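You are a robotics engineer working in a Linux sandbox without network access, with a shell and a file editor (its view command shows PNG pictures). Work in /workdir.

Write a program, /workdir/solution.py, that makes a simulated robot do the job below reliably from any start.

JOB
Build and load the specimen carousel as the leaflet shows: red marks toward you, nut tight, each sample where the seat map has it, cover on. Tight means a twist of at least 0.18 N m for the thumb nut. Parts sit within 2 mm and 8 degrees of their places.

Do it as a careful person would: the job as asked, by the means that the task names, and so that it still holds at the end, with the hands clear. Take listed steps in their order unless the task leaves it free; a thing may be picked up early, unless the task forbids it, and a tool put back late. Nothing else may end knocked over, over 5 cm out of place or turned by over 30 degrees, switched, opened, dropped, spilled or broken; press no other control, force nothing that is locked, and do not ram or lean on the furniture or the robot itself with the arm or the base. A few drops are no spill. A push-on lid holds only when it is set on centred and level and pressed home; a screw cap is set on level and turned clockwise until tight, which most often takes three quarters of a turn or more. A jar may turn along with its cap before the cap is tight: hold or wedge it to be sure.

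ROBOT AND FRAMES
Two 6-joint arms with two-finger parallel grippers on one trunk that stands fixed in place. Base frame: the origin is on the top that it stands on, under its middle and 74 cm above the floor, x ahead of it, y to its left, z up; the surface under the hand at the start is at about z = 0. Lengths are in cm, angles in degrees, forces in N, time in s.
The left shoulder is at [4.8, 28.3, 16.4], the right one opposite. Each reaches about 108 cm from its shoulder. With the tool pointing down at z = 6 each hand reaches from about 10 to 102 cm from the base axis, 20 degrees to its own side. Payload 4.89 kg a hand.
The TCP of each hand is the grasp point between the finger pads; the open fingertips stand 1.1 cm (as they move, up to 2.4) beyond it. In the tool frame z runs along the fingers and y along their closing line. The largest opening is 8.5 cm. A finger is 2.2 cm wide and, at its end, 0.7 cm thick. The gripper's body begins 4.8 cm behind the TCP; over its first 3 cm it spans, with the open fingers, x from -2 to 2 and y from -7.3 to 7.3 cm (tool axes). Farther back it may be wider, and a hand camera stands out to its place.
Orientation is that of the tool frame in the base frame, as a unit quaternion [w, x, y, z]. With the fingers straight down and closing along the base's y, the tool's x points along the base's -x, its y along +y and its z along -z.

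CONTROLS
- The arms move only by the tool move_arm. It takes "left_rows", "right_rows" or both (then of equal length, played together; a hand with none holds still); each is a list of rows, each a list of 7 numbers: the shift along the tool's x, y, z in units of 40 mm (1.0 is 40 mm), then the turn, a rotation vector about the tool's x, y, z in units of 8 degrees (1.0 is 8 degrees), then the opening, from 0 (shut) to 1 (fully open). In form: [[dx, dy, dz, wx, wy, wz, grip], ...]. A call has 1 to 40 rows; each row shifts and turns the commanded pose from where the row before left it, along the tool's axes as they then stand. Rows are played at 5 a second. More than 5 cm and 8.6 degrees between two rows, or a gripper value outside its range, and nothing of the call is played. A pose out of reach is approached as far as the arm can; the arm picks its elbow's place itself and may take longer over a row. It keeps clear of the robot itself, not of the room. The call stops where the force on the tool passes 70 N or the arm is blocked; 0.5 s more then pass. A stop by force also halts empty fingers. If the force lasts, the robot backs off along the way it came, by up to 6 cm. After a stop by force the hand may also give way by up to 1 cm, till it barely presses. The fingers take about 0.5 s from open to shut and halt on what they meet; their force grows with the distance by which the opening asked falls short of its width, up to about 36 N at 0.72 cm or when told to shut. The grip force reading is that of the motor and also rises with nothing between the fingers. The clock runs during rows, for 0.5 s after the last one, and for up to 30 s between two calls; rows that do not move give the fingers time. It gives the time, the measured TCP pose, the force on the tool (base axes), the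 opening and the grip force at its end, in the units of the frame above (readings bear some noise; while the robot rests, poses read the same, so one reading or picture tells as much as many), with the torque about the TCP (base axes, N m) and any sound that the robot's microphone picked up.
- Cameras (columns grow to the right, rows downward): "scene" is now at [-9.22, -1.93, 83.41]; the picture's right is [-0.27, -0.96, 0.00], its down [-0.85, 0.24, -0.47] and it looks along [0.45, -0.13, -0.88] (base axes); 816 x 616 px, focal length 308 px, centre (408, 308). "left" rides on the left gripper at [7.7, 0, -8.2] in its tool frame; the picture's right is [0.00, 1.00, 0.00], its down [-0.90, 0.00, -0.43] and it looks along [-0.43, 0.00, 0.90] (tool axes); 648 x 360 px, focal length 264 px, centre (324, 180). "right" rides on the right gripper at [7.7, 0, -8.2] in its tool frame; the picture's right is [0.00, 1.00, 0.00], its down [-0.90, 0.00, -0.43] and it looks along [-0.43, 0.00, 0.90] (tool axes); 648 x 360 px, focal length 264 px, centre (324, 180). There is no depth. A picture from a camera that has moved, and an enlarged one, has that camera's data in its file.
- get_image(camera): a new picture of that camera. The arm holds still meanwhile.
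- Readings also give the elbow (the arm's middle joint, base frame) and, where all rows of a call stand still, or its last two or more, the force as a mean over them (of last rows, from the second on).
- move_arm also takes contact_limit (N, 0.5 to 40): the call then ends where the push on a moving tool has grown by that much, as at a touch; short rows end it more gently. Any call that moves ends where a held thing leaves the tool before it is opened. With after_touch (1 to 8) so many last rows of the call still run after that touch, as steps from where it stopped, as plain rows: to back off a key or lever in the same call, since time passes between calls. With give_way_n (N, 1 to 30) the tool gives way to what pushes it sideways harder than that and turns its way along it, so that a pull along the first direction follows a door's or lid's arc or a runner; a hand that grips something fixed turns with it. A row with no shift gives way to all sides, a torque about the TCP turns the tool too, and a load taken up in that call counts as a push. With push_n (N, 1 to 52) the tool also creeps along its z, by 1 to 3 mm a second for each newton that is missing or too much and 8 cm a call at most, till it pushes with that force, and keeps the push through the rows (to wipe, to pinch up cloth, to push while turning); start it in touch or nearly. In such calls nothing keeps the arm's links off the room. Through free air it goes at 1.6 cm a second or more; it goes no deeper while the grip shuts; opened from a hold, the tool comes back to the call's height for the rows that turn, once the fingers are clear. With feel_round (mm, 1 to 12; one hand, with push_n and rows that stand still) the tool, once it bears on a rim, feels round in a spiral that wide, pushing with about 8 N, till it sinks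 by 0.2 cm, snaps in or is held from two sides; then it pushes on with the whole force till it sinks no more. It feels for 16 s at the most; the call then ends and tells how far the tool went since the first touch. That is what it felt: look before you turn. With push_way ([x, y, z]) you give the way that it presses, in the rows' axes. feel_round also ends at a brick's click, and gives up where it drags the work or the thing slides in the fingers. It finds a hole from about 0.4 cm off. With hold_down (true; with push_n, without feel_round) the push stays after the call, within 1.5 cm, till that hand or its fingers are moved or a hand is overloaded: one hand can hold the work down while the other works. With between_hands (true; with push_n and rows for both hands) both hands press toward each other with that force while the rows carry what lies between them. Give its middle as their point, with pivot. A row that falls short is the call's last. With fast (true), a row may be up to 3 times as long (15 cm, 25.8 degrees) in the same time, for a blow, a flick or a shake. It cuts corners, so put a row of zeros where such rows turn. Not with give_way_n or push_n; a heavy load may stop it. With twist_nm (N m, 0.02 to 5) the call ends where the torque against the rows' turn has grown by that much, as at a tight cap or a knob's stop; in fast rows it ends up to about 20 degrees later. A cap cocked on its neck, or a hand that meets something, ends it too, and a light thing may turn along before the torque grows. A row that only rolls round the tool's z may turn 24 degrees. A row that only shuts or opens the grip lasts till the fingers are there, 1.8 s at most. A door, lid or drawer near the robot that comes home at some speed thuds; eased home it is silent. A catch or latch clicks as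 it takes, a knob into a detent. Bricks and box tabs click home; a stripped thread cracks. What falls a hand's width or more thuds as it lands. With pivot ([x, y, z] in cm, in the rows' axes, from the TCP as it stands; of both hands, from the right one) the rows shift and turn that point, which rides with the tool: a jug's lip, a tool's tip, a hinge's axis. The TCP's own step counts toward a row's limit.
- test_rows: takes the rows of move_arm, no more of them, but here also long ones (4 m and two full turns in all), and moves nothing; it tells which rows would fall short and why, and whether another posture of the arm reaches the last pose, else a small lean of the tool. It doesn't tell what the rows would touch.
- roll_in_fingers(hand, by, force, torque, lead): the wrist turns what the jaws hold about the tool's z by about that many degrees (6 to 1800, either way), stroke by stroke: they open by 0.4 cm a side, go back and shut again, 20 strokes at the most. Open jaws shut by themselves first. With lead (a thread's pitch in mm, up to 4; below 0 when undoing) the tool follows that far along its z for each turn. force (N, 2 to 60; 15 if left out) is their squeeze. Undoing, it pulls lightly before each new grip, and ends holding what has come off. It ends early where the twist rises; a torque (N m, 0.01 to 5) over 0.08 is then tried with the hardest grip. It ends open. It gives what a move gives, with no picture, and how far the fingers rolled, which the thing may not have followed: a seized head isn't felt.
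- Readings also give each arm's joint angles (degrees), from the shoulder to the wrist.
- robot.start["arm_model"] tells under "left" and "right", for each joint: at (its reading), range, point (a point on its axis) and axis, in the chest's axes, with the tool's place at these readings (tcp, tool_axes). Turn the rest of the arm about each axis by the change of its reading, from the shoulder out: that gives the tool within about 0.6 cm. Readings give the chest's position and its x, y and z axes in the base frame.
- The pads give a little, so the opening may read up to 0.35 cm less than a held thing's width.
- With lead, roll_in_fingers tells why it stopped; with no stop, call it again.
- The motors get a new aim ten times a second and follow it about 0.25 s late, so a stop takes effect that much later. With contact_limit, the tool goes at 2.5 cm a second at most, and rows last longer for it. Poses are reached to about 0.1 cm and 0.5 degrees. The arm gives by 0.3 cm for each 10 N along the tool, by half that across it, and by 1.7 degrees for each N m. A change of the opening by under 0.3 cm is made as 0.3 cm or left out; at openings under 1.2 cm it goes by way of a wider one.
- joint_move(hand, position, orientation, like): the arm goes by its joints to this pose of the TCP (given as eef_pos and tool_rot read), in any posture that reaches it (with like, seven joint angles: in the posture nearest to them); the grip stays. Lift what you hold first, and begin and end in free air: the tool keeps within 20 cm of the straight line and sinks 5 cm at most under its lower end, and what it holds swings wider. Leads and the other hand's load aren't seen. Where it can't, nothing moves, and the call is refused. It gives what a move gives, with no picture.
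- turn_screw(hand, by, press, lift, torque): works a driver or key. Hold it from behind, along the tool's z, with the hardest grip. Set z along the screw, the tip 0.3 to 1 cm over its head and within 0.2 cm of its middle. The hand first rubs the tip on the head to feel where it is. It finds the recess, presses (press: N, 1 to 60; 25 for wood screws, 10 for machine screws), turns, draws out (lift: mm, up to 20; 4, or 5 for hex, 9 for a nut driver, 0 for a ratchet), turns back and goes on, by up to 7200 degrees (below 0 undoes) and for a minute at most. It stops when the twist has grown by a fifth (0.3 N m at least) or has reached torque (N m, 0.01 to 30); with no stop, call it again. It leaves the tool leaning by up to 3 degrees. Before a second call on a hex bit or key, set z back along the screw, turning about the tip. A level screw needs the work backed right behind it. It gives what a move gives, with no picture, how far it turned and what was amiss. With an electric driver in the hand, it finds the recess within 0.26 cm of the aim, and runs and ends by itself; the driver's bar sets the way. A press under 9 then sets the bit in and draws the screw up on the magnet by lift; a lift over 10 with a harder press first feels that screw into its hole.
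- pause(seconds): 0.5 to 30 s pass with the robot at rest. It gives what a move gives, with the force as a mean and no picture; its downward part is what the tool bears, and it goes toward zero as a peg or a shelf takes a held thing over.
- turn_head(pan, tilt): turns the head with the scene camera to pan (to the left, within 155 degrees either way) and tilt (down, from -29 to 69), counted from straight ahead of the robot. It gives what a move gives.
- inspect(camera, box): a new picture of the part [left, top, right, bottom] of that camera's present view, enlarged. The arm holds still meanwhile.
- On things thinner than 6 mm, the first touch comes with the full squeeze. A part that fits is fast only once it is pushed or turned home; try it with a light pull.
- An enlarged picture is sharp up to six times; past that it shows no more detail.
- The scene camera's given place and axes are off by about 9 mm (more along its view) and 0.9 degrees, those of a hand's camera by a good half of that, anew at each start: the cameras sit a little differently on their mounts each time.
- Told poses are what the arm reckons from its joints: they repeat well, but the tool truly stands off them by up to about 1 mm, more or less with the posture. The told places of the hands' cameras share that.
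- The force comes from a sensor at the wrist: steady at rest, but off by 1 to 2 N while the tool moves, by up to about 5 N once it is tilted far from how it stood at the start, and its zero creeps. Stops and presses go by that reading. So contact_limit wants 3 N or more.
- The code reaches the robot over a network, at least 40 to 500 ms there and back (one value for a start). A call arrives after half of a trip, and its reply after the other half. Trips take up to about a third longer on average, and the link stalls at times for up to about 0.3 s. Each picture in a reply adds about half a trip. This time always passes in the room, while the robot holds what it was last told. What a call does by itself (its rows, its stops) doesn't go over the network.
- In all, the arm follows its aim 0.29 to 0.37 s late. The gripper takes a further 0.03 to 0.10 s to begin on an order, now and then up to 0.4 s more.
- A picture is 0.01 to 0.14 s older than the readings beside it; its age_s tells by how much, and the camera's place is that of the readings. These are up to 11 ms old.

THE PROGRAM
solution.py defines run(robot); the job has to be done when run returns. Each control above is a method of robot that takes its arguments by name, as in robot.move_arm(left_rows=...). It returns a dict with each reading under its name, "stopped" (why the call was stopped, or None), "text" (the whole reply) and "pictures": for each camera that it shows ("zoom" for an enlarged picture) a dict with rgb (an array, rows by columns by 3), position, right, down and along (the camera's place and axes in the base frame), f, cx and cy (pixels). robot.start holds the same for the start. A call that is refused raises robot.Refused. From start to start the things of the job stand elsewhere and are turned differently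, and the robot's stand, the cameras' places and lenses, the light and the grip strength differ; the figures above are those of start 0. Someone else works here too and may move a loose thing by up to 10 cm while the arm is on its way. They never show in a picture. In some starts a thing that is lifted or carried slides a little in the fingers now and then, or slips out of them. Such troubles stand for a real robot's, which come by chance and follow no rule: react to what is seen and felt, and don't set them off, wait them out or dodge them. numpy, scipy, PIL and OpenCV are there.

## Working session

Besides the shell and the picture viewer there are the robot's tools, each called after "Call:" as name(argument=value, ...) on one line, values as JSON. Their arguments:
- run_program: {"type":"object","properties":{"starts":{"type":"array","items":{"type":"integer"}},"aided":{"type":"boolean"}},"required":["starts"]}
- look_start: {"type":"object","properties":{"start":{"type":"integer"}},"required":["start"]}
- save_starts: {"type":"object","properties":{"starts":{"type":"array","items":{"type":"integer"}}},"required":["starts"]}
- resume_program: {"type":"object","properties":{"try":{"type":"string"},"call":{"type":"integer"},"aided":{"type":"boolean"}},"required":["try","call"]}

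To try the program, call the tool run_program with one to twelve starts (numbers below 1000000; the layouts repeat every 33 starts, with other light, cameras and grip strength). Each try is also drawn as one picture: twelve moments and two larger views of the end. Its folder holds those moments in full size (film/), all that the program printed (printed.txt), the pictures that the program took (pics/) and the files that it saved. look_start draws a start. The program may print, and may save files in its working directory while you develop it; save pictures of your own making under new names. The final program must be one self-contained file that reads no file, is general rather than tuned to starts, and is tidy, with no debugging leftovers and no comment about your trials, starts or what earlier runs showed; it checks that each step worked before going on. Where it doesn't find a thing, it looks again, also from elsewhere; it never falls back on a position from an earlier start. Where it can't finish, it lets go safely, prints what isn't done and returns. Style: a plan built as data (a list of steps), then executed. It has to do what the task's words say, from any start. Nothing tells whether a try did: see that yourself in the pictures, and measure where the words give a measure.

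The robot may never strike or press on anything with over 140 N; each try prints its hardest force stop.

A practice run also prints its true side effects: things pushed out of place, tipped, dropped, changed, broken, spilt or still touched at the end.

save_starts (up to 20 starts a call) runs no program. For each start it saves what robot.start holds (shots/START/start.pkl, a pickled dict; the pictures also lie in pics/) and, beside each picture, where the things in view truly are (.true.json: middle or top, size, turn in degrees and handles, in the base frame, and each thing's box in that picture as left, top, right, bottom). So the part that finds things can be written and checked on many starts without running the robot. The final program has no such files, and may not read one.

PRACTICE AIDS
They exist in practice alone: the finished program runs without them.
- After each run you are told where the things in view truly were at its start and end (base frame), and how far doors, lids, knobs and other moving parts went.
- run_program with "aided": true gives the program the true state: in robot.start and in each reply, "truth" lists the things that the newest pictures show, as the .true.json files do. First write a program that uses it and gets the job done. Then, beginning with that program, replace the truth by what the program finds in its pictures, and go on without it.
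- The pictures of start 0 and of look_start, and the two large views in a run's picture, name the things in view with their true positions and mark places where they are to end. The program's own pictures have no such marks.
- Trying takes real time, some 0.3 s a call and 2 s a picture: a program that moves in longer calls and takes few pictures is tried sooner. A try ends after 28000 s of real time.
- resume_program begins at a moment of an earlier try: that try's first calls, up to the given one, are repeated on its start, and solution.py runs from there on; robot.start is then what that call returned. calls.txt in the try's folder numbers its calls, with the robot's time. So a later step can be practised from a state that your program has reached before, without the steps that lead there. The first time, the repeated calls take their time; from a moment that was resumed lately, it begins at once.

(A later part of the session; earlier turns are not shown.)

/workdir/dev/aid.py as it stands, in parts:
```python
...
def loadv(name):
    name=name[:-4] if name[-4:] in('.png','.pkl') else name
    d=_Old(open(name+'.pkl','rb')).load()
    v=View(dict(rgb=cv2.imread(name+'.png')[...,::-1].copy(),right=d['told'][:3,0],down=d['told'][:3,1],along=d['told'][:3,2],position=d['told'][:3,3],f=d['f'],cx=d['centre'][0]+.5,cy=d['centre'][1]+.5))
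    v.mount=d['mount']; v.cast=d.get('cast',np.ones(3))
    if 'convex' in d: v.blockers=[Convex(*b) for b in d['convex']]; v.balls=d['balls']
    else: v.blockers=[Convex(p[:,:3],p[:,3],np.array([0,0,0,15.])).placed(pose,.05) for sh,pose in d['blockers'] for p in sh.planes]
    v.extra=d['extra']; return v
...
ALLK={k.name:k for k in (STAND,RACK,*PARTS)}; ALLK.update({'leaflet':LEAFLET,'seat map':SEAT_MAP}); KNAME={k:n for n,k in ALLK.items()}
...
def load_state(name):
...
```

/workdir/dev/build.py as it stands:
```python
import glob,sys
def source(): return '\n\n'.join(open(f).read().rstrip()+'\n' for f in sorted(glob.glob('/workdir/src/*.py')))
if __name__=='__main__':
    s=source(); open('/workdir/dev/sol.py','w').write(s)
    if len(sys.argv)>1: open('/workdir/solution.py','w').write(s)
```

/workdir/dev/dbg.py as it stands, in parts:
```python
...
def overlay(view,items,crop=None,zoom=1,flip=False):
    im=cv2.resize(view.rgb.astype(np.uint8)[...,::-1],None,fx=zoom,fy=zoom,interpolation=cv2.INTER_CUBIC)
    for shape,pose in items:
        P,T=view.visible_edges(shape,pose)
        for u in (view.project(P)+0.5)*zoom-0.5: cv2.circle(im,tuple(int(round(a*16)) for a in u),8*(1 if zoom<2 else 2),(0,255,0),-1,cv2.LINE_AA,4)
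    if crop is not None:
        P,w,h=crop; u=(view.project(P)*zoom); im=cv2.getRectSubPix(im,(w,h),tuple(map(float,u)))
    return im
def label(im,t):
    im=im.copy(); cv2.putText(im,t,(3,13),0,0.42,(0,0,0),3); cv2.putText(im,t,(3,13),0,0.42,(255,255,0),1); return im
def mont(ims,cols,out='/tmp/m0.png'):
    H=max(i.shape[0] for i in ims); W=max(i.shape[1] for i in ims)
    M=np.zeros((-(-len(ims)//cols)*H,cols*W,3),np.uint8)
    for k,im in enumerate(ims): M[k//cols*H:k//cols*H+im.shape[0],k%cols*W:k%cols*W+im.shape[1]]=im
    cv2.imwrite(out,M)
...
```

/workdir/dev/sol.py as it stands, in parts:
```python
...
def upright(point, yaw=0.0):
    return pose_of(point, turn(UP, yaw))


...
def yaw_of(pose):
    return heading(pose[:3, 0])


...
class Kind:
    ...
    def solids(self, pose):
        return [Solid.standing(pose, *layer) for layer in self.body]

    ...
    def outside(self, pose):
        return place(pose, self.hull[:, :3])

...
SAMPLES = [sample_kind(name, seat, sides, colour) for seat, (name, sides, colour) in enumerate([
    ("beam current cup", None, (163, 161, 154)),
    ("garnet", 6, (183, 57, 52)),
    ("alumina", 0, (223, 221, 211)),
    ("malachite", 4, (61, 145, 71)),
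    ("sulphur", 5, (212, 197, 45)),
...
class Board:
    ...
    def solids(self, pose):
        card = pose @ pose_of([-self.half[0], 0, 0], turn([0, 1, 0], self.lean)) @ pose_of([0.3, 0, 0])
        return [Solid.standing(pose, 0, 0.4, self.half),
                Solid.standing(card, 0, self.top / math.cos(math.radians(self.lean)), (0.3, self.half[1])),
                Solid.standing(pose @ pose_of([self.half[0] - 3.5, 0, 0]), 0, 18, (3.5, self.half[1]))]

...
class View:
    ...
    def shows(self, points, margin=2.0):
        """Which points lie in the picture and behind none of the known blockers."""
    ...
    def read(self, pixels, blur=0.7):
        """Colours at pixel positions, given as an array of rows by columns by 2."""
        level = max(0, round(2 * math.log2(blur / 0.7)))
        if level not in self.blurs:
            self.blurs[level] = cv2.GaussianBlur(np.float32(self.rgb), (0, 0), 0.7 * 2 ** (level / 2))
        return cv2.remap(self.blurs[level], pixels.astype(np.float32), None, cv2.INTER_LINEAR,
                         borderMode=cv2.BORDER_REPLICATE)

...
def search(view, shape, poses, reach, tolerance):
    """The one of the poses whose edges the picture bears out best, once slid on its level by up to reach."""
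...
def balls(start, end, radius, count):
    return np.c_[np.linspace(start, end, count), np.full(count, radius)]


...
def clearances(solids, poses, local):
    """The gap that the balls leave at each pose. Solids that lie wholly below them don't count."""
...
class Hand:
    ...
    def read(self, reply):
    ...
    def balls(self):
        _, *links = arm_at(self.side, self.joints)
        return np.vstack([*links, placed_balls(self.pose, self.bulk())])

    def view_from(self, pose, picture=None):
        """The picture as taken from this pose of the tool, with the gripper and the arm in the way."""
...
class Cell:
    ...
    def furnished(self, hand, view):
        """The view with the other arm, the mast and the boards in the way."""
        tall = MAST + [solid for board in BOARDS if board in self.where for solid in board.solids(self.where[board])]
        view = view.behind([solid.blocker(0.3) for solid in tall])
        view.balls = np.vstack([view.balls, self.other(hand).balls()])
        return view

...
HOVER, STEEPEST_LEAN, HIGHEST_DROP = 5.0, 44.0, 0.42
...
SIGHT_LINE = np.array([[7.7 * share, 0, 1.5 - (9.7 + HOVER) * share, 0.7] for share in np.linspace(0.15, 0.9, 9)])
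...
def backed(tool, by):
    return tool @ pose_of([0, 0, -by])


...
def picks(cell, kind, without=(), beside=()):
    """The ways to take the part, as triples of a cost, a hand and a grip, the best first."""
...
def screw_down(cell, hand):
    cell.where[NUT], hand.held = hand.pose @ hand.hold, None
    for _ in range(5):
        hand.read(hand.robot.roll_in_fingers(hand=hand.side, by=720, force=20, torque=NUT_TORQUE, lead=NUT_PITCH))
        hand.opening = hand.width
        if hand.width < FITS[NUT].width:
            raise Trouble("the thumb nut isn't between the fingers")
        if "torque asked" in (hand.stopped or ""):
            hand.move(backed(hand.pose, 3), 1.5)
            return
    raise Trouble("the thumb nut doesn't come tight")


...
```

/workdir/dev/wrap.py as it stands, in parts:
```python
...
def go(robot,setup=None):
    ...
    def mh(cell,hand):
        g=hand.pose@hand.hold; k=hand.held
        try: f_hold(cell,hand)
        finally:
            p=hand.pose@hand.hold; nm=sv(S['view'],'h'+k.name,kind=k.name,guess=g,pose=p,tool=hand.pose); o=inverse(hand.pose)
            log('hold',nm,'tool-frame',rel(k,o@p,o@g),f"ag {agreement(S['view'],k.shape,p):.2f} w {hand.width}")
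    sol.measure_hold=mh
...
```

Call:
run_program(starts=[35,36,37,39,43,44])

```text
start 35: the program ran to its end; ended at 831 s after 430 calls; force stops 0; side effects: none; picture: runs/032_start35/film.png
truly, at the start (base frame, cm): stage shuttle middle [39.5, -17.1, 2.8], turned -118.0 degrees; height sleeve middle [8.5, -9.3, 0.6], turned -149.0 degrees; stub turret middle [30.4, -37.2, 1.0], turned -5.0 degrees; garnet sample middle [31.2, -13.5, 1.0], turned 118.0 degrees; alumina sample middle [40.2, 24.4, 1.0], turned 57.0 degrees; malachite sample middle [1.6, 16.8, 1.0], turned -21.0 degrees; sulphur sample middle [38.0, -6.1, 1.0], turned 121.0 degrees; graphite sample middle [36.6, -27.6, 1.0], turned -92.0 degrees; rhodonite sample middle [29.3, -23.7, 1.0], turned 72.0 degrees; azurite sample middle [16.9, 6.0, 1.0], turned 99.0 degrees; carnelian sample middle [16.0, -9.8, 1.0], turned 42.0 degrees; fluorite sample middle [23.6, -5.2, 2.0], turned -66.0 degrees; dust cover middle [40.1, 8.5, 2.7], turned -90.0 degrees; thumb nut middle [11.8, -4.5, 0.6], turned -117.0 degrees; seat map middle [58.5, 17.7, 12.8], turned -89.0 degrees; leaflet middle [57.4, -19.5, 13.3], turned -90.0 degrees
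truly, at the end (base frame, cm): stage shuttle middle [25.5, -9.5, 6.3], turned -89.0 degrees; stub turret middle [25.5, -9.5, 7.1], turned -89.0 degrees; beam current cup middle [21.2, -9.6, 7.2], turned -161.0 degrees; garnet sample middle [22.1, -12.0, 7.2], turned 91.0 degrees; alumina sample middle [24.2, -13.6, 7.2], turned 44.0 degrees; malachite sample middle [26.9, -13.5, 7.2], turned 91.0 degrees; sulphur sample middle [29.0, -11.9, 7.2], turned 129.0 degrees; graphite sample middle [29.8, -9.3, 7.2], turned -45.0 degrees; rhodonite sample middle [28.9, -6.9, 7.2], turned 92.0 degrees; azurite sample middle [26.7, -5.4, 7.2], turned -15.0 degrees; carnelian sample middle [24.0, -5.4, 7.2], turned 0.0 degrees; fluorite sample middle [21.9, -7.0, 7.2], turned -28.0 degrees; dust cover middle [25.5, -9.4, 9.0], turned -119.0 degrees; thumb nut middle [25.5, -9.5, 8.7], turned -124.0 degrees; stub storage block middle [26.7, 11.8, 0.8], turned -89.0 degrees; leaflet middle [57.4, -19.5, 13.3], turned -90.0 degrees
[620] the fingers met something on their way to the sulphur
END cpu 150 t 831

start 36: the program ran to its end; ended at 1023 s after 450 calls; force stops 0; side effects: none; picture: runs/032_start36/film.png
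truly, at the start (base frame, cm): stage shuttle middle [60.4, 29.8, 2.8], turned 164.0 degrees; height sleeve middle [93.4, 12.6, 0.6], turned -56.0 degrees; stub turret middle [81.7, 36.2, 1.0], turned -12.0 degrees; beam current cup middle [69.4, 16.8, 1.0], turned 132.0 degrees; garnet sample middle [63.9, -22.4, 1.0], turned -125.0 degrees; alumina sample middle [76.0, 13.8, 1.0], turned 31.0 degrees; malachite sample middle [88.2, -6.7, 1.0], turned -120.0 degrees; sulphur sample middle [55.0, -25.4, 1.0], turned -138.0 degrees; graphite sample middle [86.7, -1.6, 1.0], turned 46.0 degrees; rhodonite sample middle [93.9, -6.9, 1.0], turned -71.0 degrees; azurite sample middle [82.1, 2.5, 1.0], turned -145.0 degrees; carnelian sample middle [63.7, -1.2, 1.0], turned 120.0 degrees; fluorite sample middle [75.1, -37.3, 1.0], turned 86.0 degrees; dust cover middle [60.0, -12.5, 2.7], turned 90.0 degrees; thumb nut middle [61.8, 16.9, 0.6], turned -25.0 degrees; seat map middle [41.8, -26.9, 12.8], turned 88.0 degrees
truly, at the end (base frame, cm): stage shuttle middle [74.5, 4.5, 6.3], turned 89.0 degrees; height sleeve middle [74.5, 4.5, 5.5], turned -32.0 degrees; stub turret middle [74.5, 4.5, 7.1], turned 88.0 degrees; beam current cup middle [78.8, 4.4, 7.2], turned 101.0 degrees; garnet sample middle [78.0, 7.0, 7.2], turned -32.0 degrees; alumina sample middle [75.9, 8.6, 7.2], turned 46.0 degrees; malachite sample middle [73.3, 8.6, 7.2], turned 177.0 degrees; sulphur sample middle [71.1, 7.1, 7.2], turned 16.0 degrees; graphite sample middle [70.2, 4.7, 7.2], turned -61.0 degrees; rhodonite sample middle [70.9, 2.1, 7.2], turned 1.0 degrees; azurite sample middle [73.0, 0.5, 7.2], turned 92.0 degrees; carnelian sample middle [75.7, 0.4, 7.2], turned 89.0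 degrees; fluorite sample middle [77.9, 1.9, 7.2], turned -151.0 degrees; dust cover middle [74.5, 4.6, 9.0], turned 134.0 degrees; thumb nut middle [74.5, 4.5, 8.7], turned -38.0 degrees; stub storage block middle [73.4, -17.0, 0.8], turned 91.0 degrees
[792] the rhodonite slipped out of the fingers
END cpu 158 t 1023

start 37: the program ran to its end; ended at 869 s after 428 calls; force stops 0; side effects: none; picture: runs/032_start37/film.png
truly, at the start (base frame, cm): stub turret middle [32.2, -26.5, 1.0], turned 154.0 degrees; beam current cup middle [24.2, 18.0, 1.9], turned -4.0 degrees; garnet sample middle [16.0, 34.2, 1.0], turned 148.0 degrees; alumina sample middle [37.5, -15.3, 1.0], turned 153.0 degrees; malachite sample middle [41.3, 22.0, 1.0], turned 177.0 degrees; sulphur sample middle [37.7, 34.1, 1.0], turned 102.0 degrees; rhodonite sample middle [42.0, 42.9, 1.0], turned -55.0 degrees; azurite sample middle [27.2, -12.0, 1.0], turned -125.0 degrees; carnelian sample middle [14.0, 29.1, 1.0], turned -47.0 degrees; fluorite sample middle [40.7, 14.1, 1.0], turned -4.0 degrees; dust cover middle [38.9, 3.6, 2.7], turned 161.0 degrees; thumb nut middle [39.8, -7.7, 0.6], turned 52.0 degrees; seat map middle [55.6, 33.2, 12.8], turned -76.0 degrees; leaflet middle [57.4, -4.5, 13.3], turned -90.0 degrees; stub storage block middle [26.5, 27.0, 0.8], turned -90.0 degrees
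truly, at the end (base frame, cm): stage shuttle middle [25.5, 5.5, 6.3], turned -89.0 degrees; height sleeve middle [25.5, 5.5, 5.5], turned 88.0 degrees; stub turret middle [25.5, 5.5, 7.1], turned -89.0 degrees; beam current cup middle [21.3, 5.4, 7.2], turned -18.0 degrees; garnet sample middle [22.1, 2.9, 7.2], turned 91.0 degrees; alumina sample middle [24.3, 1.4, 7.2], turned -130.0 degrees; malachite sample middle [26.9, 1.5, 7.2], turned 180.0 degrees; sulphur sample middle [29.0, 3.0, 7.2], turned -17.0 degrees; graphite sample middle [29.8, 5.6, 7.2], turned 151.0 degrees; rhodonite sample middle [29.0, 8.1, 7.2], turned 180.0 degrees; azurite sample middle [26.8, 9.6, 7.2], turned -88.0 degrees; carnelian sample middle [24.2, 9.6, 7.2], turned -179.0 degrees; fluorite sample middle [22.0, 8.0, 7.2], turned 31.0 degrees; dust cover middle [25.5, 5.5, 9.0], turned 177.0 degrees; thumb nut middle [25.5, 5.5, 8.7], turned 39.0 degrees; stub storage block middle [26.5, 27.0, 0.8], turned -90.0 degrees
END cpu 170 t 869

start 39: the program ran to its end; ended at 932 s after 395 calls; force stops 0; side effects: none; picture: runs/032_start39/film.png
truly, at the start (base frame, cm): stage shuttle middle [40.8, 5.4, 2.8], turned 137.0 degrees; height sleeve middle [30.8, -9.5, 0.6], turned 111.0 degrees; stub turret middle [33.8, -37.2, 1.0], turned 167.0 degrees; beam current cup middle [27.1, 8.7, 0.9], turned -167.0 degrees; garnet sample middle [15.0, 3.4, 1.0], turned -129.0 degrees; alumina sample middle [14.2, -6.4, 1.0], turned 13.0 degrees; malachite sample middle [36.7, 31.1, 1.0], turned 113.0 degrees; sulphur sample middle [42.8, 29.1, 1.0], turned 121.0 degrees; graphite sample middle [24.6, -12.0, 1.0], turned 129.0 degrees; rhodonite sample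 middle [7.7, 9.3, 1.0], turned 58.0 degrees; azurite sample middle [11.2, 18.8, 1.0], turned -166.0 degrees; carnelian sample middle [41.9, 34.3, 1.0], turned -125.0 degrees; dust cover middle [39.5, 18.3, 2.7], turned -92.0 degrees; thumb nut middle [25.2, -20.5, 0.6], turned 140.0 degrees; leaflet middle [56.2, -11.7, 13.3], turned -89.0 degrees; seat map middle [58.5, 27.8, 12.8], turned -91.0 degrees
truly, at the end (base frame, cm): stage shuttle middle [25.5, 0.5, 6.3], turned -89.0 degrees; height sleeve middle [25.5, 0.5, 5.5], turned -168.0 degrees; stub turret middle [25.5, 0.5, 7.1], turned -91.0 degrees; beam current cup middle [21.2, 0.6, 7.2], turned -176.0 degrees; garnet sample middle [22.0, -2.0, 7.2], turned -154.0 degrees; alumina sample middle [24.2, -3.5, 7.2], turned -47.0 degrees; malachite sample middle [26.8, -3.5, 7.2], turned 87.0 degrees; sulphur sample middle [29.0, -2.0, 7.2], turned 125.0 degrees; graphite sample middle [29.8, 0.5, 7.2], turned 156.0 degrees; rhodonite sample middle [29.0, 3.1, 7.2], turned 87.0 degrees; azurite sample middle [26.9, 4.6, 7.2], turned 52.0 degrees; carnelian sample middle [24.3, 4.6, 7.2], turned -92.0 degrees; fluorite sample middle [22.1, 3.1, 7.2], turned 89.0 degrees; dust cover middle [25.5, 0.6, 9.0], turned -93.0 degrees; thumb nut middle [25.5, 0.5, 8.7], turned 146.0 degrees; stub storage block middle [26.5, 22.0, 0.8], turned -90.0 degrees
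END cpu 162 t 932

start 43: the program ran to its end; ended at 1467 s after 646 calls; force stops 0; side effects: none; picture: runs/032_start43/film.png
truly, at the start (base frame, cm): stage shuttle middle [14.6, -18.2, 2.8], turned 64.0 degrees; height sleeve middle [35.6, -1.4, 0.6], turned 6.0 degrees; stub turret middle [29.0, -32.8, 1.0], turned -10.0 degrees; beam current cup middle [22.4, -14.7, 1.0], turned -57.0 degrees; garnet sample middle [9.1, 0.3, 1.0], turned 63.0 degrees; alumina sample middle [42.9, -14.0, 1.0], turned 10.0 degrees; sulphur sample middle [32.7, -11.4, 1.0], turned 82.0 degrees; graphite sample middle [19.9, -0.4, 0.8], turned -168.0 degrees; rhodonite sample middle [8.6, 27.1, 1.0], turned -59.0 degrees; azurite sample middle [28.4, -14.4, 1.0], turned -29.0 degrees; carnelian sample middle [14.1, 23.4, 1.0], turned 98.0 degrees; fluorite sample middle [8.8, 4.7, 1.0], turned 102.0 degrees; dust cover middle [39.9, 15.9, 2.7], turned 162.0 degrees; thumb nut middle [30.8, -21.2, 0.6], turned 59.0 degrees; leaflet middle [56.4, -17.9, 13.3], turned -89.0 degrees; leaflet middle [78.6, -4.5, 13.3], turned 90.0 degrees
truly, at the end (base frame, cm): stage shuttle middle [25.5, -4.5, 6.3], turned -89.0 degrees; stub turret middle [25.5, -4.4, 7.1], turned -89.0 degrees; beam current cup middle [21.2, -4.5, 7.2], turned -11.0 degrees; garnet sample middle [9.1, 0.3, 1.0], turned 63.0 degrees; alumina sample middle [42.9, -14.0, 1.0], turned 10.0 degrees; malachite sample middle [23.7, 32.4, 1.0], turned -38.0 degrees; sulphur sample middle [32.7, -11.4, 1.0], turned 82.0 degrees; graphite sample middle [24.2, 8.1, 1.9], turned 129.0 degrees; rhodonite sample middle [8.6, 27.1, 1.0], turned -59.0 degrees; azurite sample middle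 [28.4, -14.4, 1.0], turned -29.0 degrees; carnelian sample middle [14.1, 23.4, 1.0], turned 98.0 degrees; fluorite sample middle [8.8, 4.7, 1.0], turned 102.0 degrees; dust cover middle [39.9, 15.9, 2.7], turned 162.0 degrees; thumb nut middle [25.5, -4.5, 8.7], turned 49.0 degrees; stub storage block middle [26.5, 17.1, 0.8], turned -90.0 degrees; seat map middle [57.4, 21.5, 12.8], turned -90.0 degrees
[569] the garnet can't be brought to its place
[680] the garnet can't be brought to its place
[794] the garnet can't be brought to its place
[907] the garnet can't be brought to its place
[1048] the garnet can't be brought to its place
[1188] the garnet can't be brought to its place
[1325] the garnet can't be brought to its place
[1462] the garnet can't be brought to its place
[1467] Not done: put the garnet in seat 2; put the alumina in seat 3; put the malachite in seat 4
END cpu 435 t 1467

start 44: the program ran to its end; ended at 1082 s after 447 calls; force stops 0; side effects: none; picture: runs/032_start44/film.png
truly, at the start (base frame, cm): stage shuttle middle [29.9, -26.7, 2.8], turned -127.0 degrees; height sleeve middle [40.0, -26.2, 0.6], turned 125.0 degrees; stub turret middle [8.9, -21.6, 1.0], turned -75.0 degrees; beam current cup middle [37.7, 19.1, 1.0], turned 104.0 degrees; garnet sample middle [2.5, 11.5, 1.0], turned 142.0 degrees; alumina sample middle [11.0, -8.0, 1.0], turned -134.0 degrees; malachite sample middle [33.6, 21.2, 1.0], turned -169.0 degrees; sulphur sample middle [15.4, -2.2, 1.0], turned 112.0 degrees; graphite sample middle [36.5, -9.1, 1.0], turned -176.0 degrees; rhodonite sample middle [10.9, 8.8, 1.0], turned 126.0 degrees; azurite sample middle [29.2, -9.8, 2.0], turned -56.0 degrees; carnelian sample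 middle [28.7, 26.6, 1.0], turned -143.0 degrees; fluorite sample middle [18.3, 3.4, 1.0], turned 76.0 degrees; dust cover middle [39.6, 2.2, 2.7], turned 1.0 degrees; thumb nut middle [43.2, -8.4, 0.6], turned -32.0 degrees; leaflet middle [57.4, -19.5, 13.3], turned -90.0 degrees
truly, at the end (base frame, cm): stage shuttle middle [25.5, -9.5, 6.3], turned -89.0 degrees; height sleeve middle [25.5, -9.5, 5.5], turned 51.0 degrees; stub turret middle [25.5, -9.5, 7.1], turned -88.0 degrees; beam current cup middle [21.2, -9.6, 7.2], turned 106.0 degrees; garnet sample middle [22.2, -12.1, 7.2], turned 154.0 degrees; alumina sample middle [24.3, -13.6, 7.2], turned -88.0 degrees; malachite sample middle [27.0, -13.5, 7.2], turned 179.0 degrees; sulphur sample middle [29.0, -11.9, 7.2], turned -160.0 degrees; graphite sample middle [29.8, -9.3, 7.2], turned 122.0 degrees; rhodonite sample middle [28.9, -6.8, 7.2], turned -177.0 degrees; azurite sample middle [26.7, -5.3, 7.2], turned 57.0 degrees; carnelian sample middle [24.0, -5.5, 7.2], turned -91.0 degrees; fluorite sample middle [21.9, -7.1, 7.2], turned 32.0 degrees; dust cover middle [25.6, -9.5, 9.0], turned -15.0 degrees; thumb nut middle [25.5, -9.5, 8.7], turned -53.0 degrees; stub storage block middle [26.5, 12.0, 0.8], turned -90.0 degrees
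[144] the fingers shut to 1.5 cm on the azurite
END cpu 199 t 1081
```

```bash
cd /workdir; cat > dev/odd.py <<'E'
"""odd.py RUN.. : the unusual lines of the logs"""
import sys,glob,re
for a in sys.argv[1:]:
  for d in sorted(glob.glob(f'/workdir/runs/{a}*')):
    print('==',d.split('/')[-1]); L=open(d+'/log.txt').read().replace('\n  ',' ').splitlines(); last=None; n=0
    for l in L:
        odd=False; ag=re.search(r'ag (\S+)',l); dd=re.search(r' d \[(.*?)\] r \[(.*?)\]',l)
        if ' MOVE ' in l: key=l.split()[2:4]; odd=key==last and False; last=key; mv=l
        if any(w in l for w in ('GONE','NONE','PRESS','SOUND','explore','Setback','Not done')) or ('found' in l and '[]' not in l): odd=True
        if 'STOP' in l and 'torque asked' not in l: odd=True
        if ag and float(ag[1])<(.5 if any(w in l for w in('cover','turret')) else .58): odd=True
        if dd:
            D=[abs(float(x)) for x in dd[1].split()]; R=[abs(float(x)) for x in dd[2].split()]
            if 'examine' in l: odd|=max(D)>.45
            elif 'hold' in l: odd|=max(D)>.25 or max(R)>6
            elif re.search(r'_m(turret|stand|rack|shuttle)',l): odd|=max(D)>.3 or max(R)>3
            else: odd|=max(D)>.14 or max(R)>4.5
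        if ' lower ' in l: h=float(l.split()[2]); odd|=h>.2 and 'nut' not in mv or h>.9
        if odd:
            n+=1
            if n<22: print(re.sub(r' +',' ',l).replace('tool-frame ','')[:150])
    if n>=22: print('...',n)
E
python3 dev/odd.py 032; sed -n '/Done: put the beam/,+14p' runs/032_start43/log.txt | cut -c1-170
```

```text
== 032_start35
[48] explore ['rack', 'shuttle', 'sleeve'] [25.5 -9.5 0. ]
[189] lower 0.55 xy [ 0.03 -0.01] F [0.1 0.5 0.4]
[197] lower 0.53 xy [0.05 0.02] F [-0.7 1. 0. ]
[298] lower 0.68 xy [-0.02 -0.03] F [-0.1 0.1 -1.7]
[300] PRESS 18 {} [ 0.05 -0.02 -0.64] [-0.9 -2.4 3.8]
[304] measure v047_mturret d [ 0. -0.07 -0. ] r [ 0.1 -0.2 3.1] ag 0.73
[538] lower 0.46 xy [0. 0.09] F [-0.5 0. 0.1]
[546] STOP left stopped in row 2 (left hand): it sank and bears again, or is held from two sides; the commanded pose is now the measured one w 1.89
[546] PRESS 15 {'feel_round': 4} [-0.24 0.01 -0.48] [1.6 0.6 2.9]
[569] measure v062_mturret d [-0.11 0.01 0.03] r [ 0. -0. -3.3] ag 0.80
[600] measure v066_mturret d [-0.06 0. 0.01] r [ 0. 0. -3.2] ag 0.76
[620] ## Setback: the fingers met something on their way to the sulphur
[636] measure v071_mturret d [-0.06 -0.03 0.05] r [ 0. -0. -3.3] ag 0.78
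[725] lower 0.29 xy [0.02 0. ] F [-0.9 -0.1 0.2]
[731] STOP left stopped in row 2 (left hand): it sank and bears again, or is held from two sides; the commanded pose is now the measured one w 1.89
[731] PRESS 15 {'feel_round': 4} [ 0.09 0.14 -0.37] [-0.8 -1.2 3. ]
[791] measure v094_mbeamcurrent d [0.04 0.15 0. ] r [-0.6 -0.4 -0. ] ag 0.82
[791] measure v100_mrhodonite d [ 0.08 -0.15 0.08] r [-0.2 -0. -2.5] ag 0.82
[791] measure v101_mazurite d [ 0.16 -0.08 0.03] r [ 0.1 -0.9 -2.1] ag 0.82
[791] measure v102_mcarnelian d [ 0.15 0.04 -0.06] r [-1. -0.2 -1.8] ag 0.83
[798] examine v104_ecover GONE 
... 23
== 032_start36
[54] explore ['rack', 'shuttle', 'sleeve'] [74.5 4.5 0. ]
[550] measure v046_mthumbnut d [-0.06 0.18 0.02] r [-0.1 0. -0. ] ag 0.76
[792] STOP right stopped in row 4 (right hand): the held thing left the tool; the commanded pose is now the measured one w 0.0
[792] ## Setback: the rhodonite slipped out of the fingers
[794] explore ['rhodonite'] [93.6 -7.3 4.7]
[797] found [('rhodonite', [93.8, -6.9, 1.0], 2)]
[866] lower 0.58 xy [ 0.02 -0.03] F [ 0. 0. -0.9]
[872] STOP left stopped in row 2 (left hand): it sank and bears again, or is held from two sides; the commanded pose is now the measured one w 1.88
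[872] PRESS 15 {'feel_round': 4} [-0.16 0.21 -0.53] [ 1.4 -0.9 0.8]
[895] hold v084_hazurite d [-0.01 0.08 0.12] r [-0.6 1.5 10.2] ag 0.77 w 1.88
[982] measure v099_mmalachite d [ 0.16 0.07 -0.08] r [-1.2 -0.1 -3.4] ag 0.79
[982] measure v101_mgraphite d [0.01 0.17 0.06] r [-0.1 0.8 0. ] ag 0.83
[982] measure v103_mazurite d [-0.14 0.06 0.16] r [ 0.7 0.3 -1.5] ag 0.78
== 032_start37
[45] explore ['rack', 'shuttle', 'sleeve'] [25.5 5.5 0. ]
[522] lower 0.48 xy [-0.04 0.03] F [ 0.3 -0.6 0.3]
[529] lower 0.44 xy [ 0.01 -0.01] F [ 0.2 -0.8 0.4]
[560] lower 0.51 xy [ 0.01 -0.02] F [ 0.4 0.2 -0.8]
[567] STOP right stopped in row 2 (right hand): it sank and bears again, or is held from two sides; the commanded pose is now the measured one w 1.89
[567] PRESS 15 {'feel_round': 4} [-0.22 -0.01 -0.58] [1.7 0.5 0.8]
[646] lower 0.35 xy [0.02 0.03] F [-0.2 0.5 -1.2]
[655] STOP right stopped in row 2 (right hand): it sank and bears again, or is held from two sides; the commanded pose is now the measured one w 1.89
[655] PRESS 15 {'feel_round': 4} [ 0.26 0.08 -0.46] [-2.1 0.7 2.3]
[827] lower 0.41 xy [ 0.03 -0.01] F [ 0.2 -0.8 -0.9]
[837] STOP right stopped in row 2 (right hand): it sank and bears again, or is held from two sides; the commanded pose is now the measured one w 1.89
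[837] PRESS 15 {'feel_round': 4} [-0.25 -0.01 -0.49] [2.1 0.1 1.1]
[841] measure v094_mgarnet d [ 0.06 -0.03 0.15] r [-0.3 0.2 0.7] ag 0.77
== 032_start39
[55] explore ['rack', 'shuttle', 'sleeve'] [25.5 0.4 0. ]
[183] found [('beam current cup', [27.1, 8.6, 1.0], 102)]
[205] examine v021_eshuttle GONE 
[205] explore ['shuttle'] [40.8 5.4 2.8]
[209] found [('shuttle', [37.0, 0.6, 2.8], 0)]
[880] lower 0.30 xy [0.01 0.02] F [ 1.2 -1.1 0.5]
[889] STOP right stopped in row 2 (right hand): it sank and bears again, or is held from two sides; the commanded pose is now the measured one w 1.85
[889] PRESS 15 {'feel_round': 4} [-0.32 -0.06 -0.51] [ 3.4 -2.3 2.2]
== 032_start43
[48] explore ['rack', 'shuttle', 'sleeve'] [25.5 -4.5 0. ]
[107] found [('graphite', [19.9, -0.4, 0.9], 41)]
[193] lower 0.92 xy [-0.02 0. ] F [ 0.5 -0.3 -2.1]
[196] STOP left stopped in row 2 (left hand): it sank and bears again, or is held from two sides; the commanded pose is now the measured one w 4.6
[196] PRESS 15 {'feel_round': 4} [-0.03 0.09 -0.82] [ 0.1 -0.5 -1.6]
[459] lower 0.47 xy [-0.03 0.02] F [0.3 0.1 1. ]
[462] STOP left stopped in row 2 (left hand): it sank and bears again, or is held from two sides; the commanded pose is now the measured one w 1.88
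[462] PRESS 15 {'feel_round': 4} [-0.01 0.01 -0.48] [0.6 0.7 2.7]
[467] examine v040_egarnet GONE slee:4.2 thum:4.2
[467] explore ['garnet'] [9.1 0.2 1. ]
[473] found [('garnet', [8.9, 0.2, 1.0], 0)]
[481] examine v043_egarnet GONE slee:4.2 thum:4.2
[481] explore ['garnet'] [8.9 0.2 1. ]
[488] found [('garnet', [8.9, 0.2, 1.0], 0)]
[496] examine v046_egarnet GONE slee:4.2 thum:4.2
[496] explore ['garnet'] [8.9 0.2 1. ]
[501] found [('garnet', [9.0, 0.1, 1.0], 0)]
[513] examine v051_egarnet GONE slee:4.2 thum:4.2
[513] explore ['garnet'] [9. 0.1 1. ]
[519] found [('garnet', [9.0, 0.1, 1.0], 0)]
[531] examine v056_egarnet GONE slee:4.2 thum:4.2
... 185
== 032_start44
[57] explore ['rack', 'shuttle', 'sleeve'] [25.5 -9.5 0. ]
[116] found [('fluorite', [18.4, 3.3, 1.0], 180)]
[144] ## Setback: the fingers shut to 1.5 cm on the azurite
[158] examine v019_eazurite GONE azur:2.6 alum:5.0
[158] explore ['azurite'] [29.1 -9.8 2.2]
[182] found [('azurite', [33.5, -7.9, 1.1], 107)]
[324] examine v039_eturret GONE 
[324] explore ['turret'] [ 9. -21.7 1.1]
[329] found [('turret', [15.2, -28.1, 1.1], 0)]
[628] lower 0.39 xy [0.01 0.03] F [ 0. -0.6 -0.5]
[638] STOP left stopped in row 2 (left hand): it sank and bears again, or is held from two sides; the commanded pose is now the measured one w 1.89
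[638] PRESS 15 {'feel_round': 4} [-0.2 0.16 -0.42] [ 0.9 -0.6 1.5]
[641] measure v056_mgarnet d [-0.13 0.22 0.04] r [ 0.7 -1.1 -0.8] ag 0.79
[771] lower 0.53 xy [ 0.02 -0.04] F [-0.4 -1.3 -0.3]
[789] PRESS 15 {'feel_round': 4} [-0.12 0.45 -0.54] [13.4 -9.9 6. ]
[795] measure v072_mgraphite d [-0.04 0.35 0.02] r [0.4 0.5 0. ] ag 0.80
[1036] measure v095_mbeamcurrent d [ 0.06 -0.16 -0.01] r [ 0.4 -2. 0. ] ag 0.74
[1036] measure v096_mgarnet d [ 0.14 -0.12 0.03] r [-0.4 -1. 4.8] ag 0.86
[1036] measure v100_mgraphite d [-0.04 0.16 0.04] r [-0.4 -0. 0. ] ag 0.76
[1036] measure v103_mcarnelian d [-0.2 -0.08 -0.01] r [0.5 0.7 1.5] ag 0.80
[464] ## Done: put the beam current cup in seat 1
[464] MOVE garnet left [9.1 0.2 1. ] tilt 0 pitch -12 cost 1.4 -> turret
[467] examine v040_egarnet GONE slee:4.2 thum:4.2
[467] explore ['garnet'] [9.1 0.2 1. ]
[473] found [('garnet', [8.9, 0.2, 1.0], 0)]
[473] MOVE garnet left [8.9 0.2 1. ] tilt 0 pitch -12 cost 1.4 -> turret
[481] examine v043_egarnet GONE slee:4.2 thum:4.2
[481] explore ['garnet'] [8.9 0.2 1. ]
[488] found [('garnet', [8.9, 0.2, 1.0], 0)]
[488] MOVE garnet left [8.9 0.2 1. ] tilt 0 pitch -12 cost 1.4 -> turret
[496] examine v046_egarnet GONE slee:4.2 thum:4.2
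[496] explore ['garnet'] [8.9 0.2 1. ]
[501] found [('garnet', [9.0, 0.1, 1.0], 0)]
[501] MOVE garnet left [9.  0.1 1. ] tilt 0 pitch -12 cost 1.4 -> turret
[513] examine v051_egarnet GONE slee:4.2 thum:4.2
```

```bash
cd /workdir; cat dev/vs.py; grep -B4 -A4 "^\[771\] lower" runs/032_start44/log.txt | cut -c1-150; grep -B3 -A4 "^\[560\] lower" runs/032_start37/log.txt| cut -c1-150;  grep -B3 -A3 "^\[646\] lower" runs/032_start37/log.txt| cut -c1-150; grep -B3 -A3 "^\[880\] lower" runs/032_start39/log.txt| cut -c1-150; grep "mturret" runs/032_start44/log.txt | cut -c1-100
```

```text
"""vs.py RUN size zoom cols [-n] prefixes...: crops round the thing, with overlay unless -n"""
from dbg import *
K={k.name:k for k in [STAND,RACK,*PARTS]}
run,size,zoom,cols=sys.argv[1],int(sys.argv[2]),float(sys.argv[3]),int(sys.argv[4]); A=sys.argv[5:]; plain='-n' in A; ims=[]
for a in A:
    if a[0]=='-': continue
    for f in sorted(glob.glob(f'/workdir/runs/{run}/v{int(a):03d}_*.pkl' if a.isdigit() else f'/workdir/runs/{run}/v*_{a}*.pkl')):
        v=loadv(f); e=v.extra; k=K[e['kind']]; p=e['guess'] if e['pose'] is None or gap(e['pose'][:3,3],e['guess'][:3,3])>3 else e['pose']
        ims.append(label(overlay(v,[] if plain else [(k.shape,p)],(k.middle(p),size,size),zoom),os.path.basename(f)[:-4]))
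mont(ims,cols)
[743] MOVE graphite left [36.6 -9.2  1. ] tilt 0 pitch 0 cost 0.0 -> turret
[749] examine v069_egraphite d [-0.06  0.04  0.  ] r [-0. -0.  0.] ag 0.91 tilt 0 grap:0.1 alum:2.2
[764] hold v070_hgraphite tool-frame d [ 0.09 -0.03  0.05] r [ 0.6  2.8 -0. ] ag 0.91 w 1.89
[764] measure v071_mturret d [ 0.02 -0.    0.01] r [-0.  0. -1.] ag 0.70
[771] lower 0.53 xy [ 0.02 -0.04] F [-0.4 -1.3 -0.3]
[789] PRESS 15 {'feel_round': 4} [-0.12  0.45 -0.54] [13.4 -9.9  6. ]
[795] measure v072_mgraphite d [-0.04  0.35  0.02] r [0.4 0.5 0. ] ag 0.80
[800] measure v073_mturret d [0.01 0.08 0.03] r [0.  0.  2.5] ag 0.68
[800] measure v074_mgraphite d [-0.04 -0.01 -0.02] r [ 0.2 -0.2 -0. ] ag 0.80
[542] examine v056_egarnet d [-0.01  0.11  0.04] r [ 0.   0.  -1.5] ag 0.83 tilt 0 garn:0.4 alum:4.1
[556] hold v057_hgarnet tool-frame d [ 0.08 -0.09 -0.03] r [ 0.3 -1.5 -0.7] ag 0.85 w 1.89
[556] measure v058_mturret d [ 0.1  -0.    0.02] r [ 0.   0.  -0.2] ag 0.77
[560] lower 0.51 xy [ 0.01 -0.02] F [ 0.4  0.2 -0.8]
[567] STOP right stopped in row 2 (right hand): it sank and bears again, or is held from two sides; the commanded pose is now the measured one w 1.89
[567] PRESS 15 {'feel_round': 4} [-0.22 -0.01 -0.58] [1.7 0.5 0.8]
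[570] measure v059_mgarnet d [-0.14 -0.01  0.11] r [-0.5 -0.9  0.2] ag 0.81
[570] ## Done: put the garnet in seat 2
[627] examine v068_esulphur d [ 0.3   0.13 -0.  ] r [ 0.  0. -1.] ag 0.90 tilt 0 sulp:0.3 slee:5.1
[641] hold v069_hsulphur tool-frame d [ 0.02 -0.02  0.  ] r [-2.5 -1.2 -0.3] ag 0.86 w 1.89
[641] measure v070_mturret d [ 0.03 -0.03  0.04] r [ 0.   0.  -1.3] ag 0.80
[646] lower 0.35 xy [0.02 0.03] F [-0.2  0.5 -1.2]
[655] STOP right stopped in row 2 (right hand): it sank and bears again, or is held from two sides; the commanded pose is now the measured one w 1.89
[655] PRESS 15 {'feel_round': 4} [ 0.26  0.08 -0.46] [-2.1  0.7  2.3]
[658] measure v071_msulphur d [0.1  0.05 0.02] r [-0.6  0.1  1.4] ag 0.84
[857] examine v076_efluorite d [-0.04  0.05 -0.  ] r [ 0.  -0.   0.1] ag 0.89 tilt 0 fluo:0.4 alum:5.0
[874] hold v077_hfluorite tool-frame d [-0.02  0.11  0.01] r [ 1.8  1.2 -0.6] ag 0.83 w 1.88
[874] measure v078_mturret d [0.1  0.12 0.05] r [-0.  -0.  -1.2] ag 0.67
[880] lower 0.30 xy [0.01 0.02] F [ 1.2 -1.1  0.5]
[889] STOP right stopped in row 2 (right hand): it sank and bears again, or is held from two sides; the commanded pose is now the measured one w 1.85
[889] PRESS 15 {'feel_round': 4} [-0.32 -0.06 -0.51] [ 3.4 -2.3  2.2]
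[892] measure v079_mfluorite d [-0.06 -0.05  0.03] r [ 0.9  1.7 -0.7] ag 0.79
[366] measure v044_mturret d [-0.03 -0.06 -0.01] r [ 0.1  0.  -0.3] ag 0.70
[387] measure v047_mturret d [-0.02 -0.05  0.02] r [-0.  0. -0.] ag 0.71
[588] measure v051_mturret d [-0.02  0.04  0.01] r [-0.  -0.   0.5] ag 0.78
[621] measure v055_mturret d [ 0.02  0.03 -0.01] r [-0.   0.   0.9] ag 0.78
[661] measure v059_mturret d [-0. -0. -0.] r [-0.  -0.  -2.1] ag 0.78
[695] measure v063_mturret d [-0.   -0.04  0.01] r [ 0.  -0.  -1.5] ag 0.79
[730] measure v067_mturret d [0.06 0.   0.02] r [ 0.  -0.  -1.4] ag 0.76
[764] measure v071_mturret d [ 0.02 -0.    0.01] r [-0.  0. -1.] ag 0.70
[800] measure v073_mturret d [0.01 0.08 0.03] r [0.  0.  2.5] ag 0.68
[821] measure v077_mturret d [0.07 0.01 0.04] r [-0.   0.   2.5] ag 0.69
[866] measure v081_mturret d [ 0.13 -0.    0.02] r [-0.  -0.   1.8] ag 0.68
[900] measure v085_mturret d [ 0.12 -0.04 -0.02] r [-0.  -0.   1.5] ag 0.75
[1023] measure v092_mturret d [ 0.03  0.03 -0.01] r [-0.  -0.   2.2] ag 0.68
[1036] measure v094_mturret d [ 0.02  0.05 -0.  ] r [-0.  -0.   2.1] ag 0.60
[1063] measure v107_mturret d [0.02 0.04 0.03] r [-0.   0.  -0.5] ag 0.63
```

```bash
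cd /workdir/dev; export OMP_NUM_THREADS=1 OPENBLAS_NUM_THREADS=1; python3 - <<'E'
from dbg import *
ims=[]
for f in ['032_start43/v040_egarnet','032_start44/v019_eazurite','032_start44/v018_eazurite','032_start35/v104_ecover']:
    g=glob.glob('/workdir/runs/'+f+'.pkl')
    if not g: print('no',f); continue
    v=loadv(g[0]); e=v.extra; k=ALLK[e['kind']]; ims.append(label(overlay(v,[(k.shape,e['guess'] if e['pose'] is None else e['pose'])]),f))
mont(ims,2)
E
sed -n '3,16p' ../runs/032_start44/log.txt | cut -c1-150; grep -A8 "^\[798\]" ../runs/032_start35/log.txt | cut -c1-150;  grep -B3 -A3 "^\[620\]" ../runs/032_start35/log.txt | cut -c1-150
```

```text
[116] found [('fluorite', [18.4, 3.3, 1.0], 180)]
[116] ## Done: find the parts
[116] MOVE azurite left [29.2 -9.9  2.2] tilt 0 pitch 0 cost 0.8 -> rack
[135] examine v018_eazurite d [-0.06  0.02 -0.  ] r [ 0.  -0.  -2.5] ag 0.85 tilt 0 azur:0.5 fluo:4.6
[144] ## Setback: the fingers shut to 1.5 cm on the azurite
[148] MOVE azurite left [29.1 -9.8  2.2] tilt 0 pitch 0 cost 0.8 -> rack
[158] examine v019_eazurite GONE azur:2.6 alum:5.0
[158] explore ['azurite'] [29.1 -9.8  2.2]
[182] found [('azurite', [33.5, -7.9, 1.1], 107)]
[182] MOVE azurite left [33.5 -7.9  1.1] tilt 107 pitch 74 cost 0.3 -> [ 36. -36.   0.]
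[202] examine v030_eazurite d [0.   0.01 0.03] r [ 0.9 -0.5 -0.1] ag 0.76 tilt 108 azur:0.8 fluo:4.8
[223] lower 0.18 xy [0.07 0.01] F [-1.4 -0.3  0.3]
[226] ## Done: clear the stand
[226] MOVE shuttle left [ 30.  -26.8   2.8] tilt 0 pitch 0 cost 0.0 -> stand
[798] examine v104_ecover GONE 
[798] explore ['cover'] [40.1  8.6  2.7]
[802] found [('cover', [40.1, 2.3, 2.7], 0)]
[802] MOVE cover left [40.1  2.3  2.7] tilt 0 pitch 0 cost 0.0 -> turret
[806] examine v106_ecover d [0.02 0.05 0.  ] r [ 0. -0. -0.] ag 0.63 tilt 0 
[816] hold v107_hcover tool-frame d [ 0.04 -0.   -0.05] r [ 0.1 -0.1  0. ] ag 0.67 w 2.16
[816] measure v108_mturret d [0.02 0.08 0.07] r [ 0.  -0.  -2.2] ag 0.66
[824] lower -0.02 xy [ 0.03 -0.05] F [-1.5  1.6  7.9]
[828] measure v109_mcover d [ 0.06  0.01 -0.01] r [0.1 0.1 0. ] ag 0.74
[828] ## Done: put the cover on
[609] ## Done: put the malachite in seat 4
[609] MOVE sulphur left [37.9 -6.   1. ] tilt 0 pitch 0 cost 0.0 -> turret
[614] examine v068_esulphur d [ 0.05 -0.07  0.  ] r [0.  0.  0.8] ag 0.91 tilt 0 sulp:0.6 alum:4.6
[620] ## Setback: the fingers met something on their way to the sulphur
[620] MOVE sulphur left [38. -6.  1.] tilt 0 pitch 0 cost 0.0 -> turret
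[624] examine v069_esulphur d [ 0.02 -0.01 -0.  ] r [ 0.  -0.  -0.6] ag 0.91 tilt 0 sulp:0.7 alum:4.4
[636] hold v070_hsulphur tool-frame d [ 0.06 -0.04 -0.  ] r [-2.   1.8 -0.6] ag 0.94 w 1.89
[636] measure v071_mturret d [-0.06 -0.03  0.05] r [ 0.  -0.  -3.3] ag 0.78
```

View /tmp/m0.png

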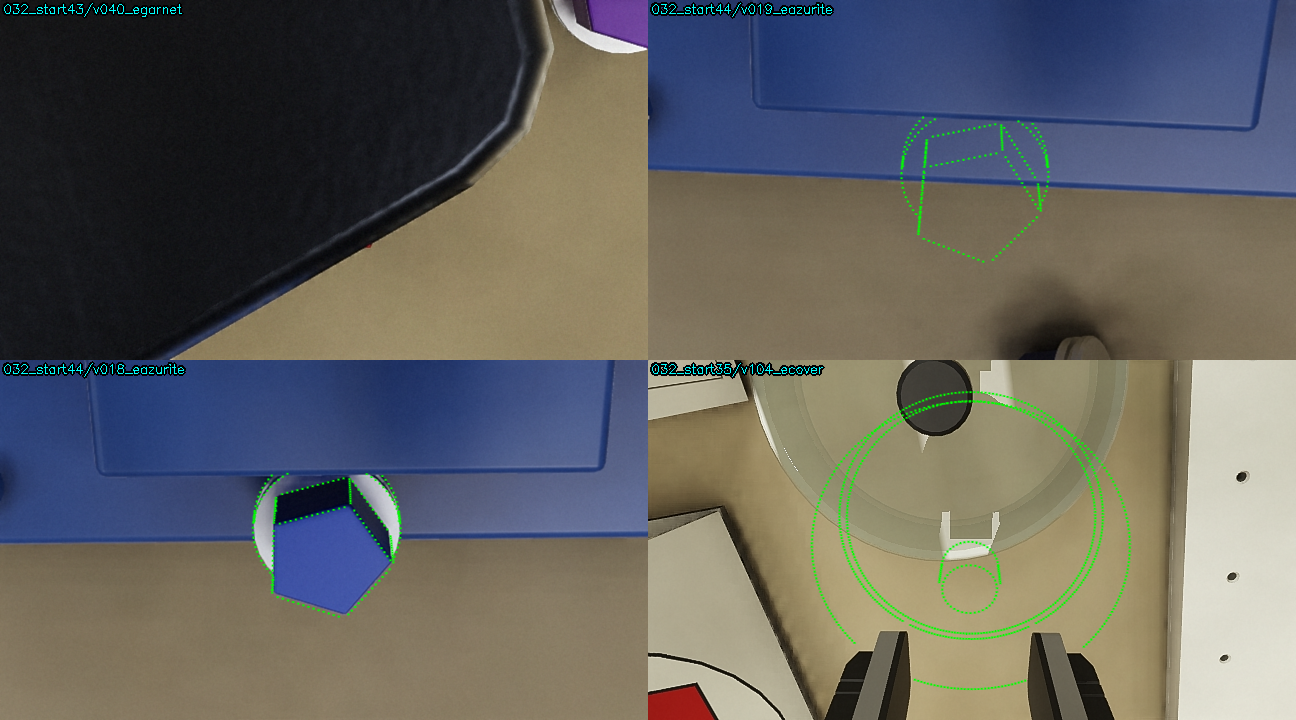

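```bash
cd /workdir/dev; export OMP_NUM_THREADS=1 OPENBLAS_NUM_THREADS=1; cat > /tmp/t6.py <<'E'
import sys; sys.path.insert(0,'/workdir/dev')
from dbg import *
C=load_state('/workdir/runs/032_start43/st_569.pkl'); k=SAMPLES[1]
if k not in C.where: C.where[k]=upright([9.1,.3,0],153)
P=picks(C,k); print(len(P)); seen=set()
for c,h,g in P:
    t=C.where[k]@g.tool; key=(h.side,round(yaw_of(t)/30),g.pitch)
    if key in seen: continue
    seen.add(key)
    v=C.furnished(h,h.view_from(backed(t,HOVER))); v.balls=v.balls[:0]
    print(f'{c:.1f}',h.side,round(yaw_of(t)),g.pitch,'sight',clearances(C.solids([k]),[t],SIGHT_LINE).round(1),v.shows(k.outside(C.where[k])).mean().round(2))
    if len(seen)>22: break
E
python3 /tmp/t6.py
```

```text
176
2.4 left 153 -24 sight [0.7] 1.0
2.4 left 168 -24 sight [0.7] 1.0
2.6 left -177 -24 sight [0.7] 1.0
2.8 left 123 -33 sight [1.5] 1.0
2.8 left -162 -24 sight [0.2] 1.0
2.8 left -132 -24 sight [0.8] 1.0
2.8 right 168 -24 sight [0.7] 1.0
2.9 right 153 -24 sight [0.7] 1.0
3.0 right -177 -24 sight [0.7] 1.0
3.0 left 123 -24 sight [1.] 1.0
3.0 left -132 -33 sight [1.4] 1.0
3.1 left -147 -33 sight [1.5] 1.0
3.1 left 138 -33 sight [1.7] 1.0
3.1 right -132 -24 sight [0.8] 1.0
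3.1 right -162 -24 sight [0.2] 0.76
3.2 right -117 -33 sight [1.4] 1.0
3.3 left 48 24 sight [3.] 1.0
3.4 left 153 -12 sight [-0.6] 0.0
3.4 right -147 -33 sight [1.5] 1.0
3.4 left 108 -41 sight [1.6] 1.0
3.4 left 33 24 sight [3.] 1.0
3.4 left 168 -12 sight [-0.8] 0.0
3.5 right -117 -41 sight [1.7] 1.0
```

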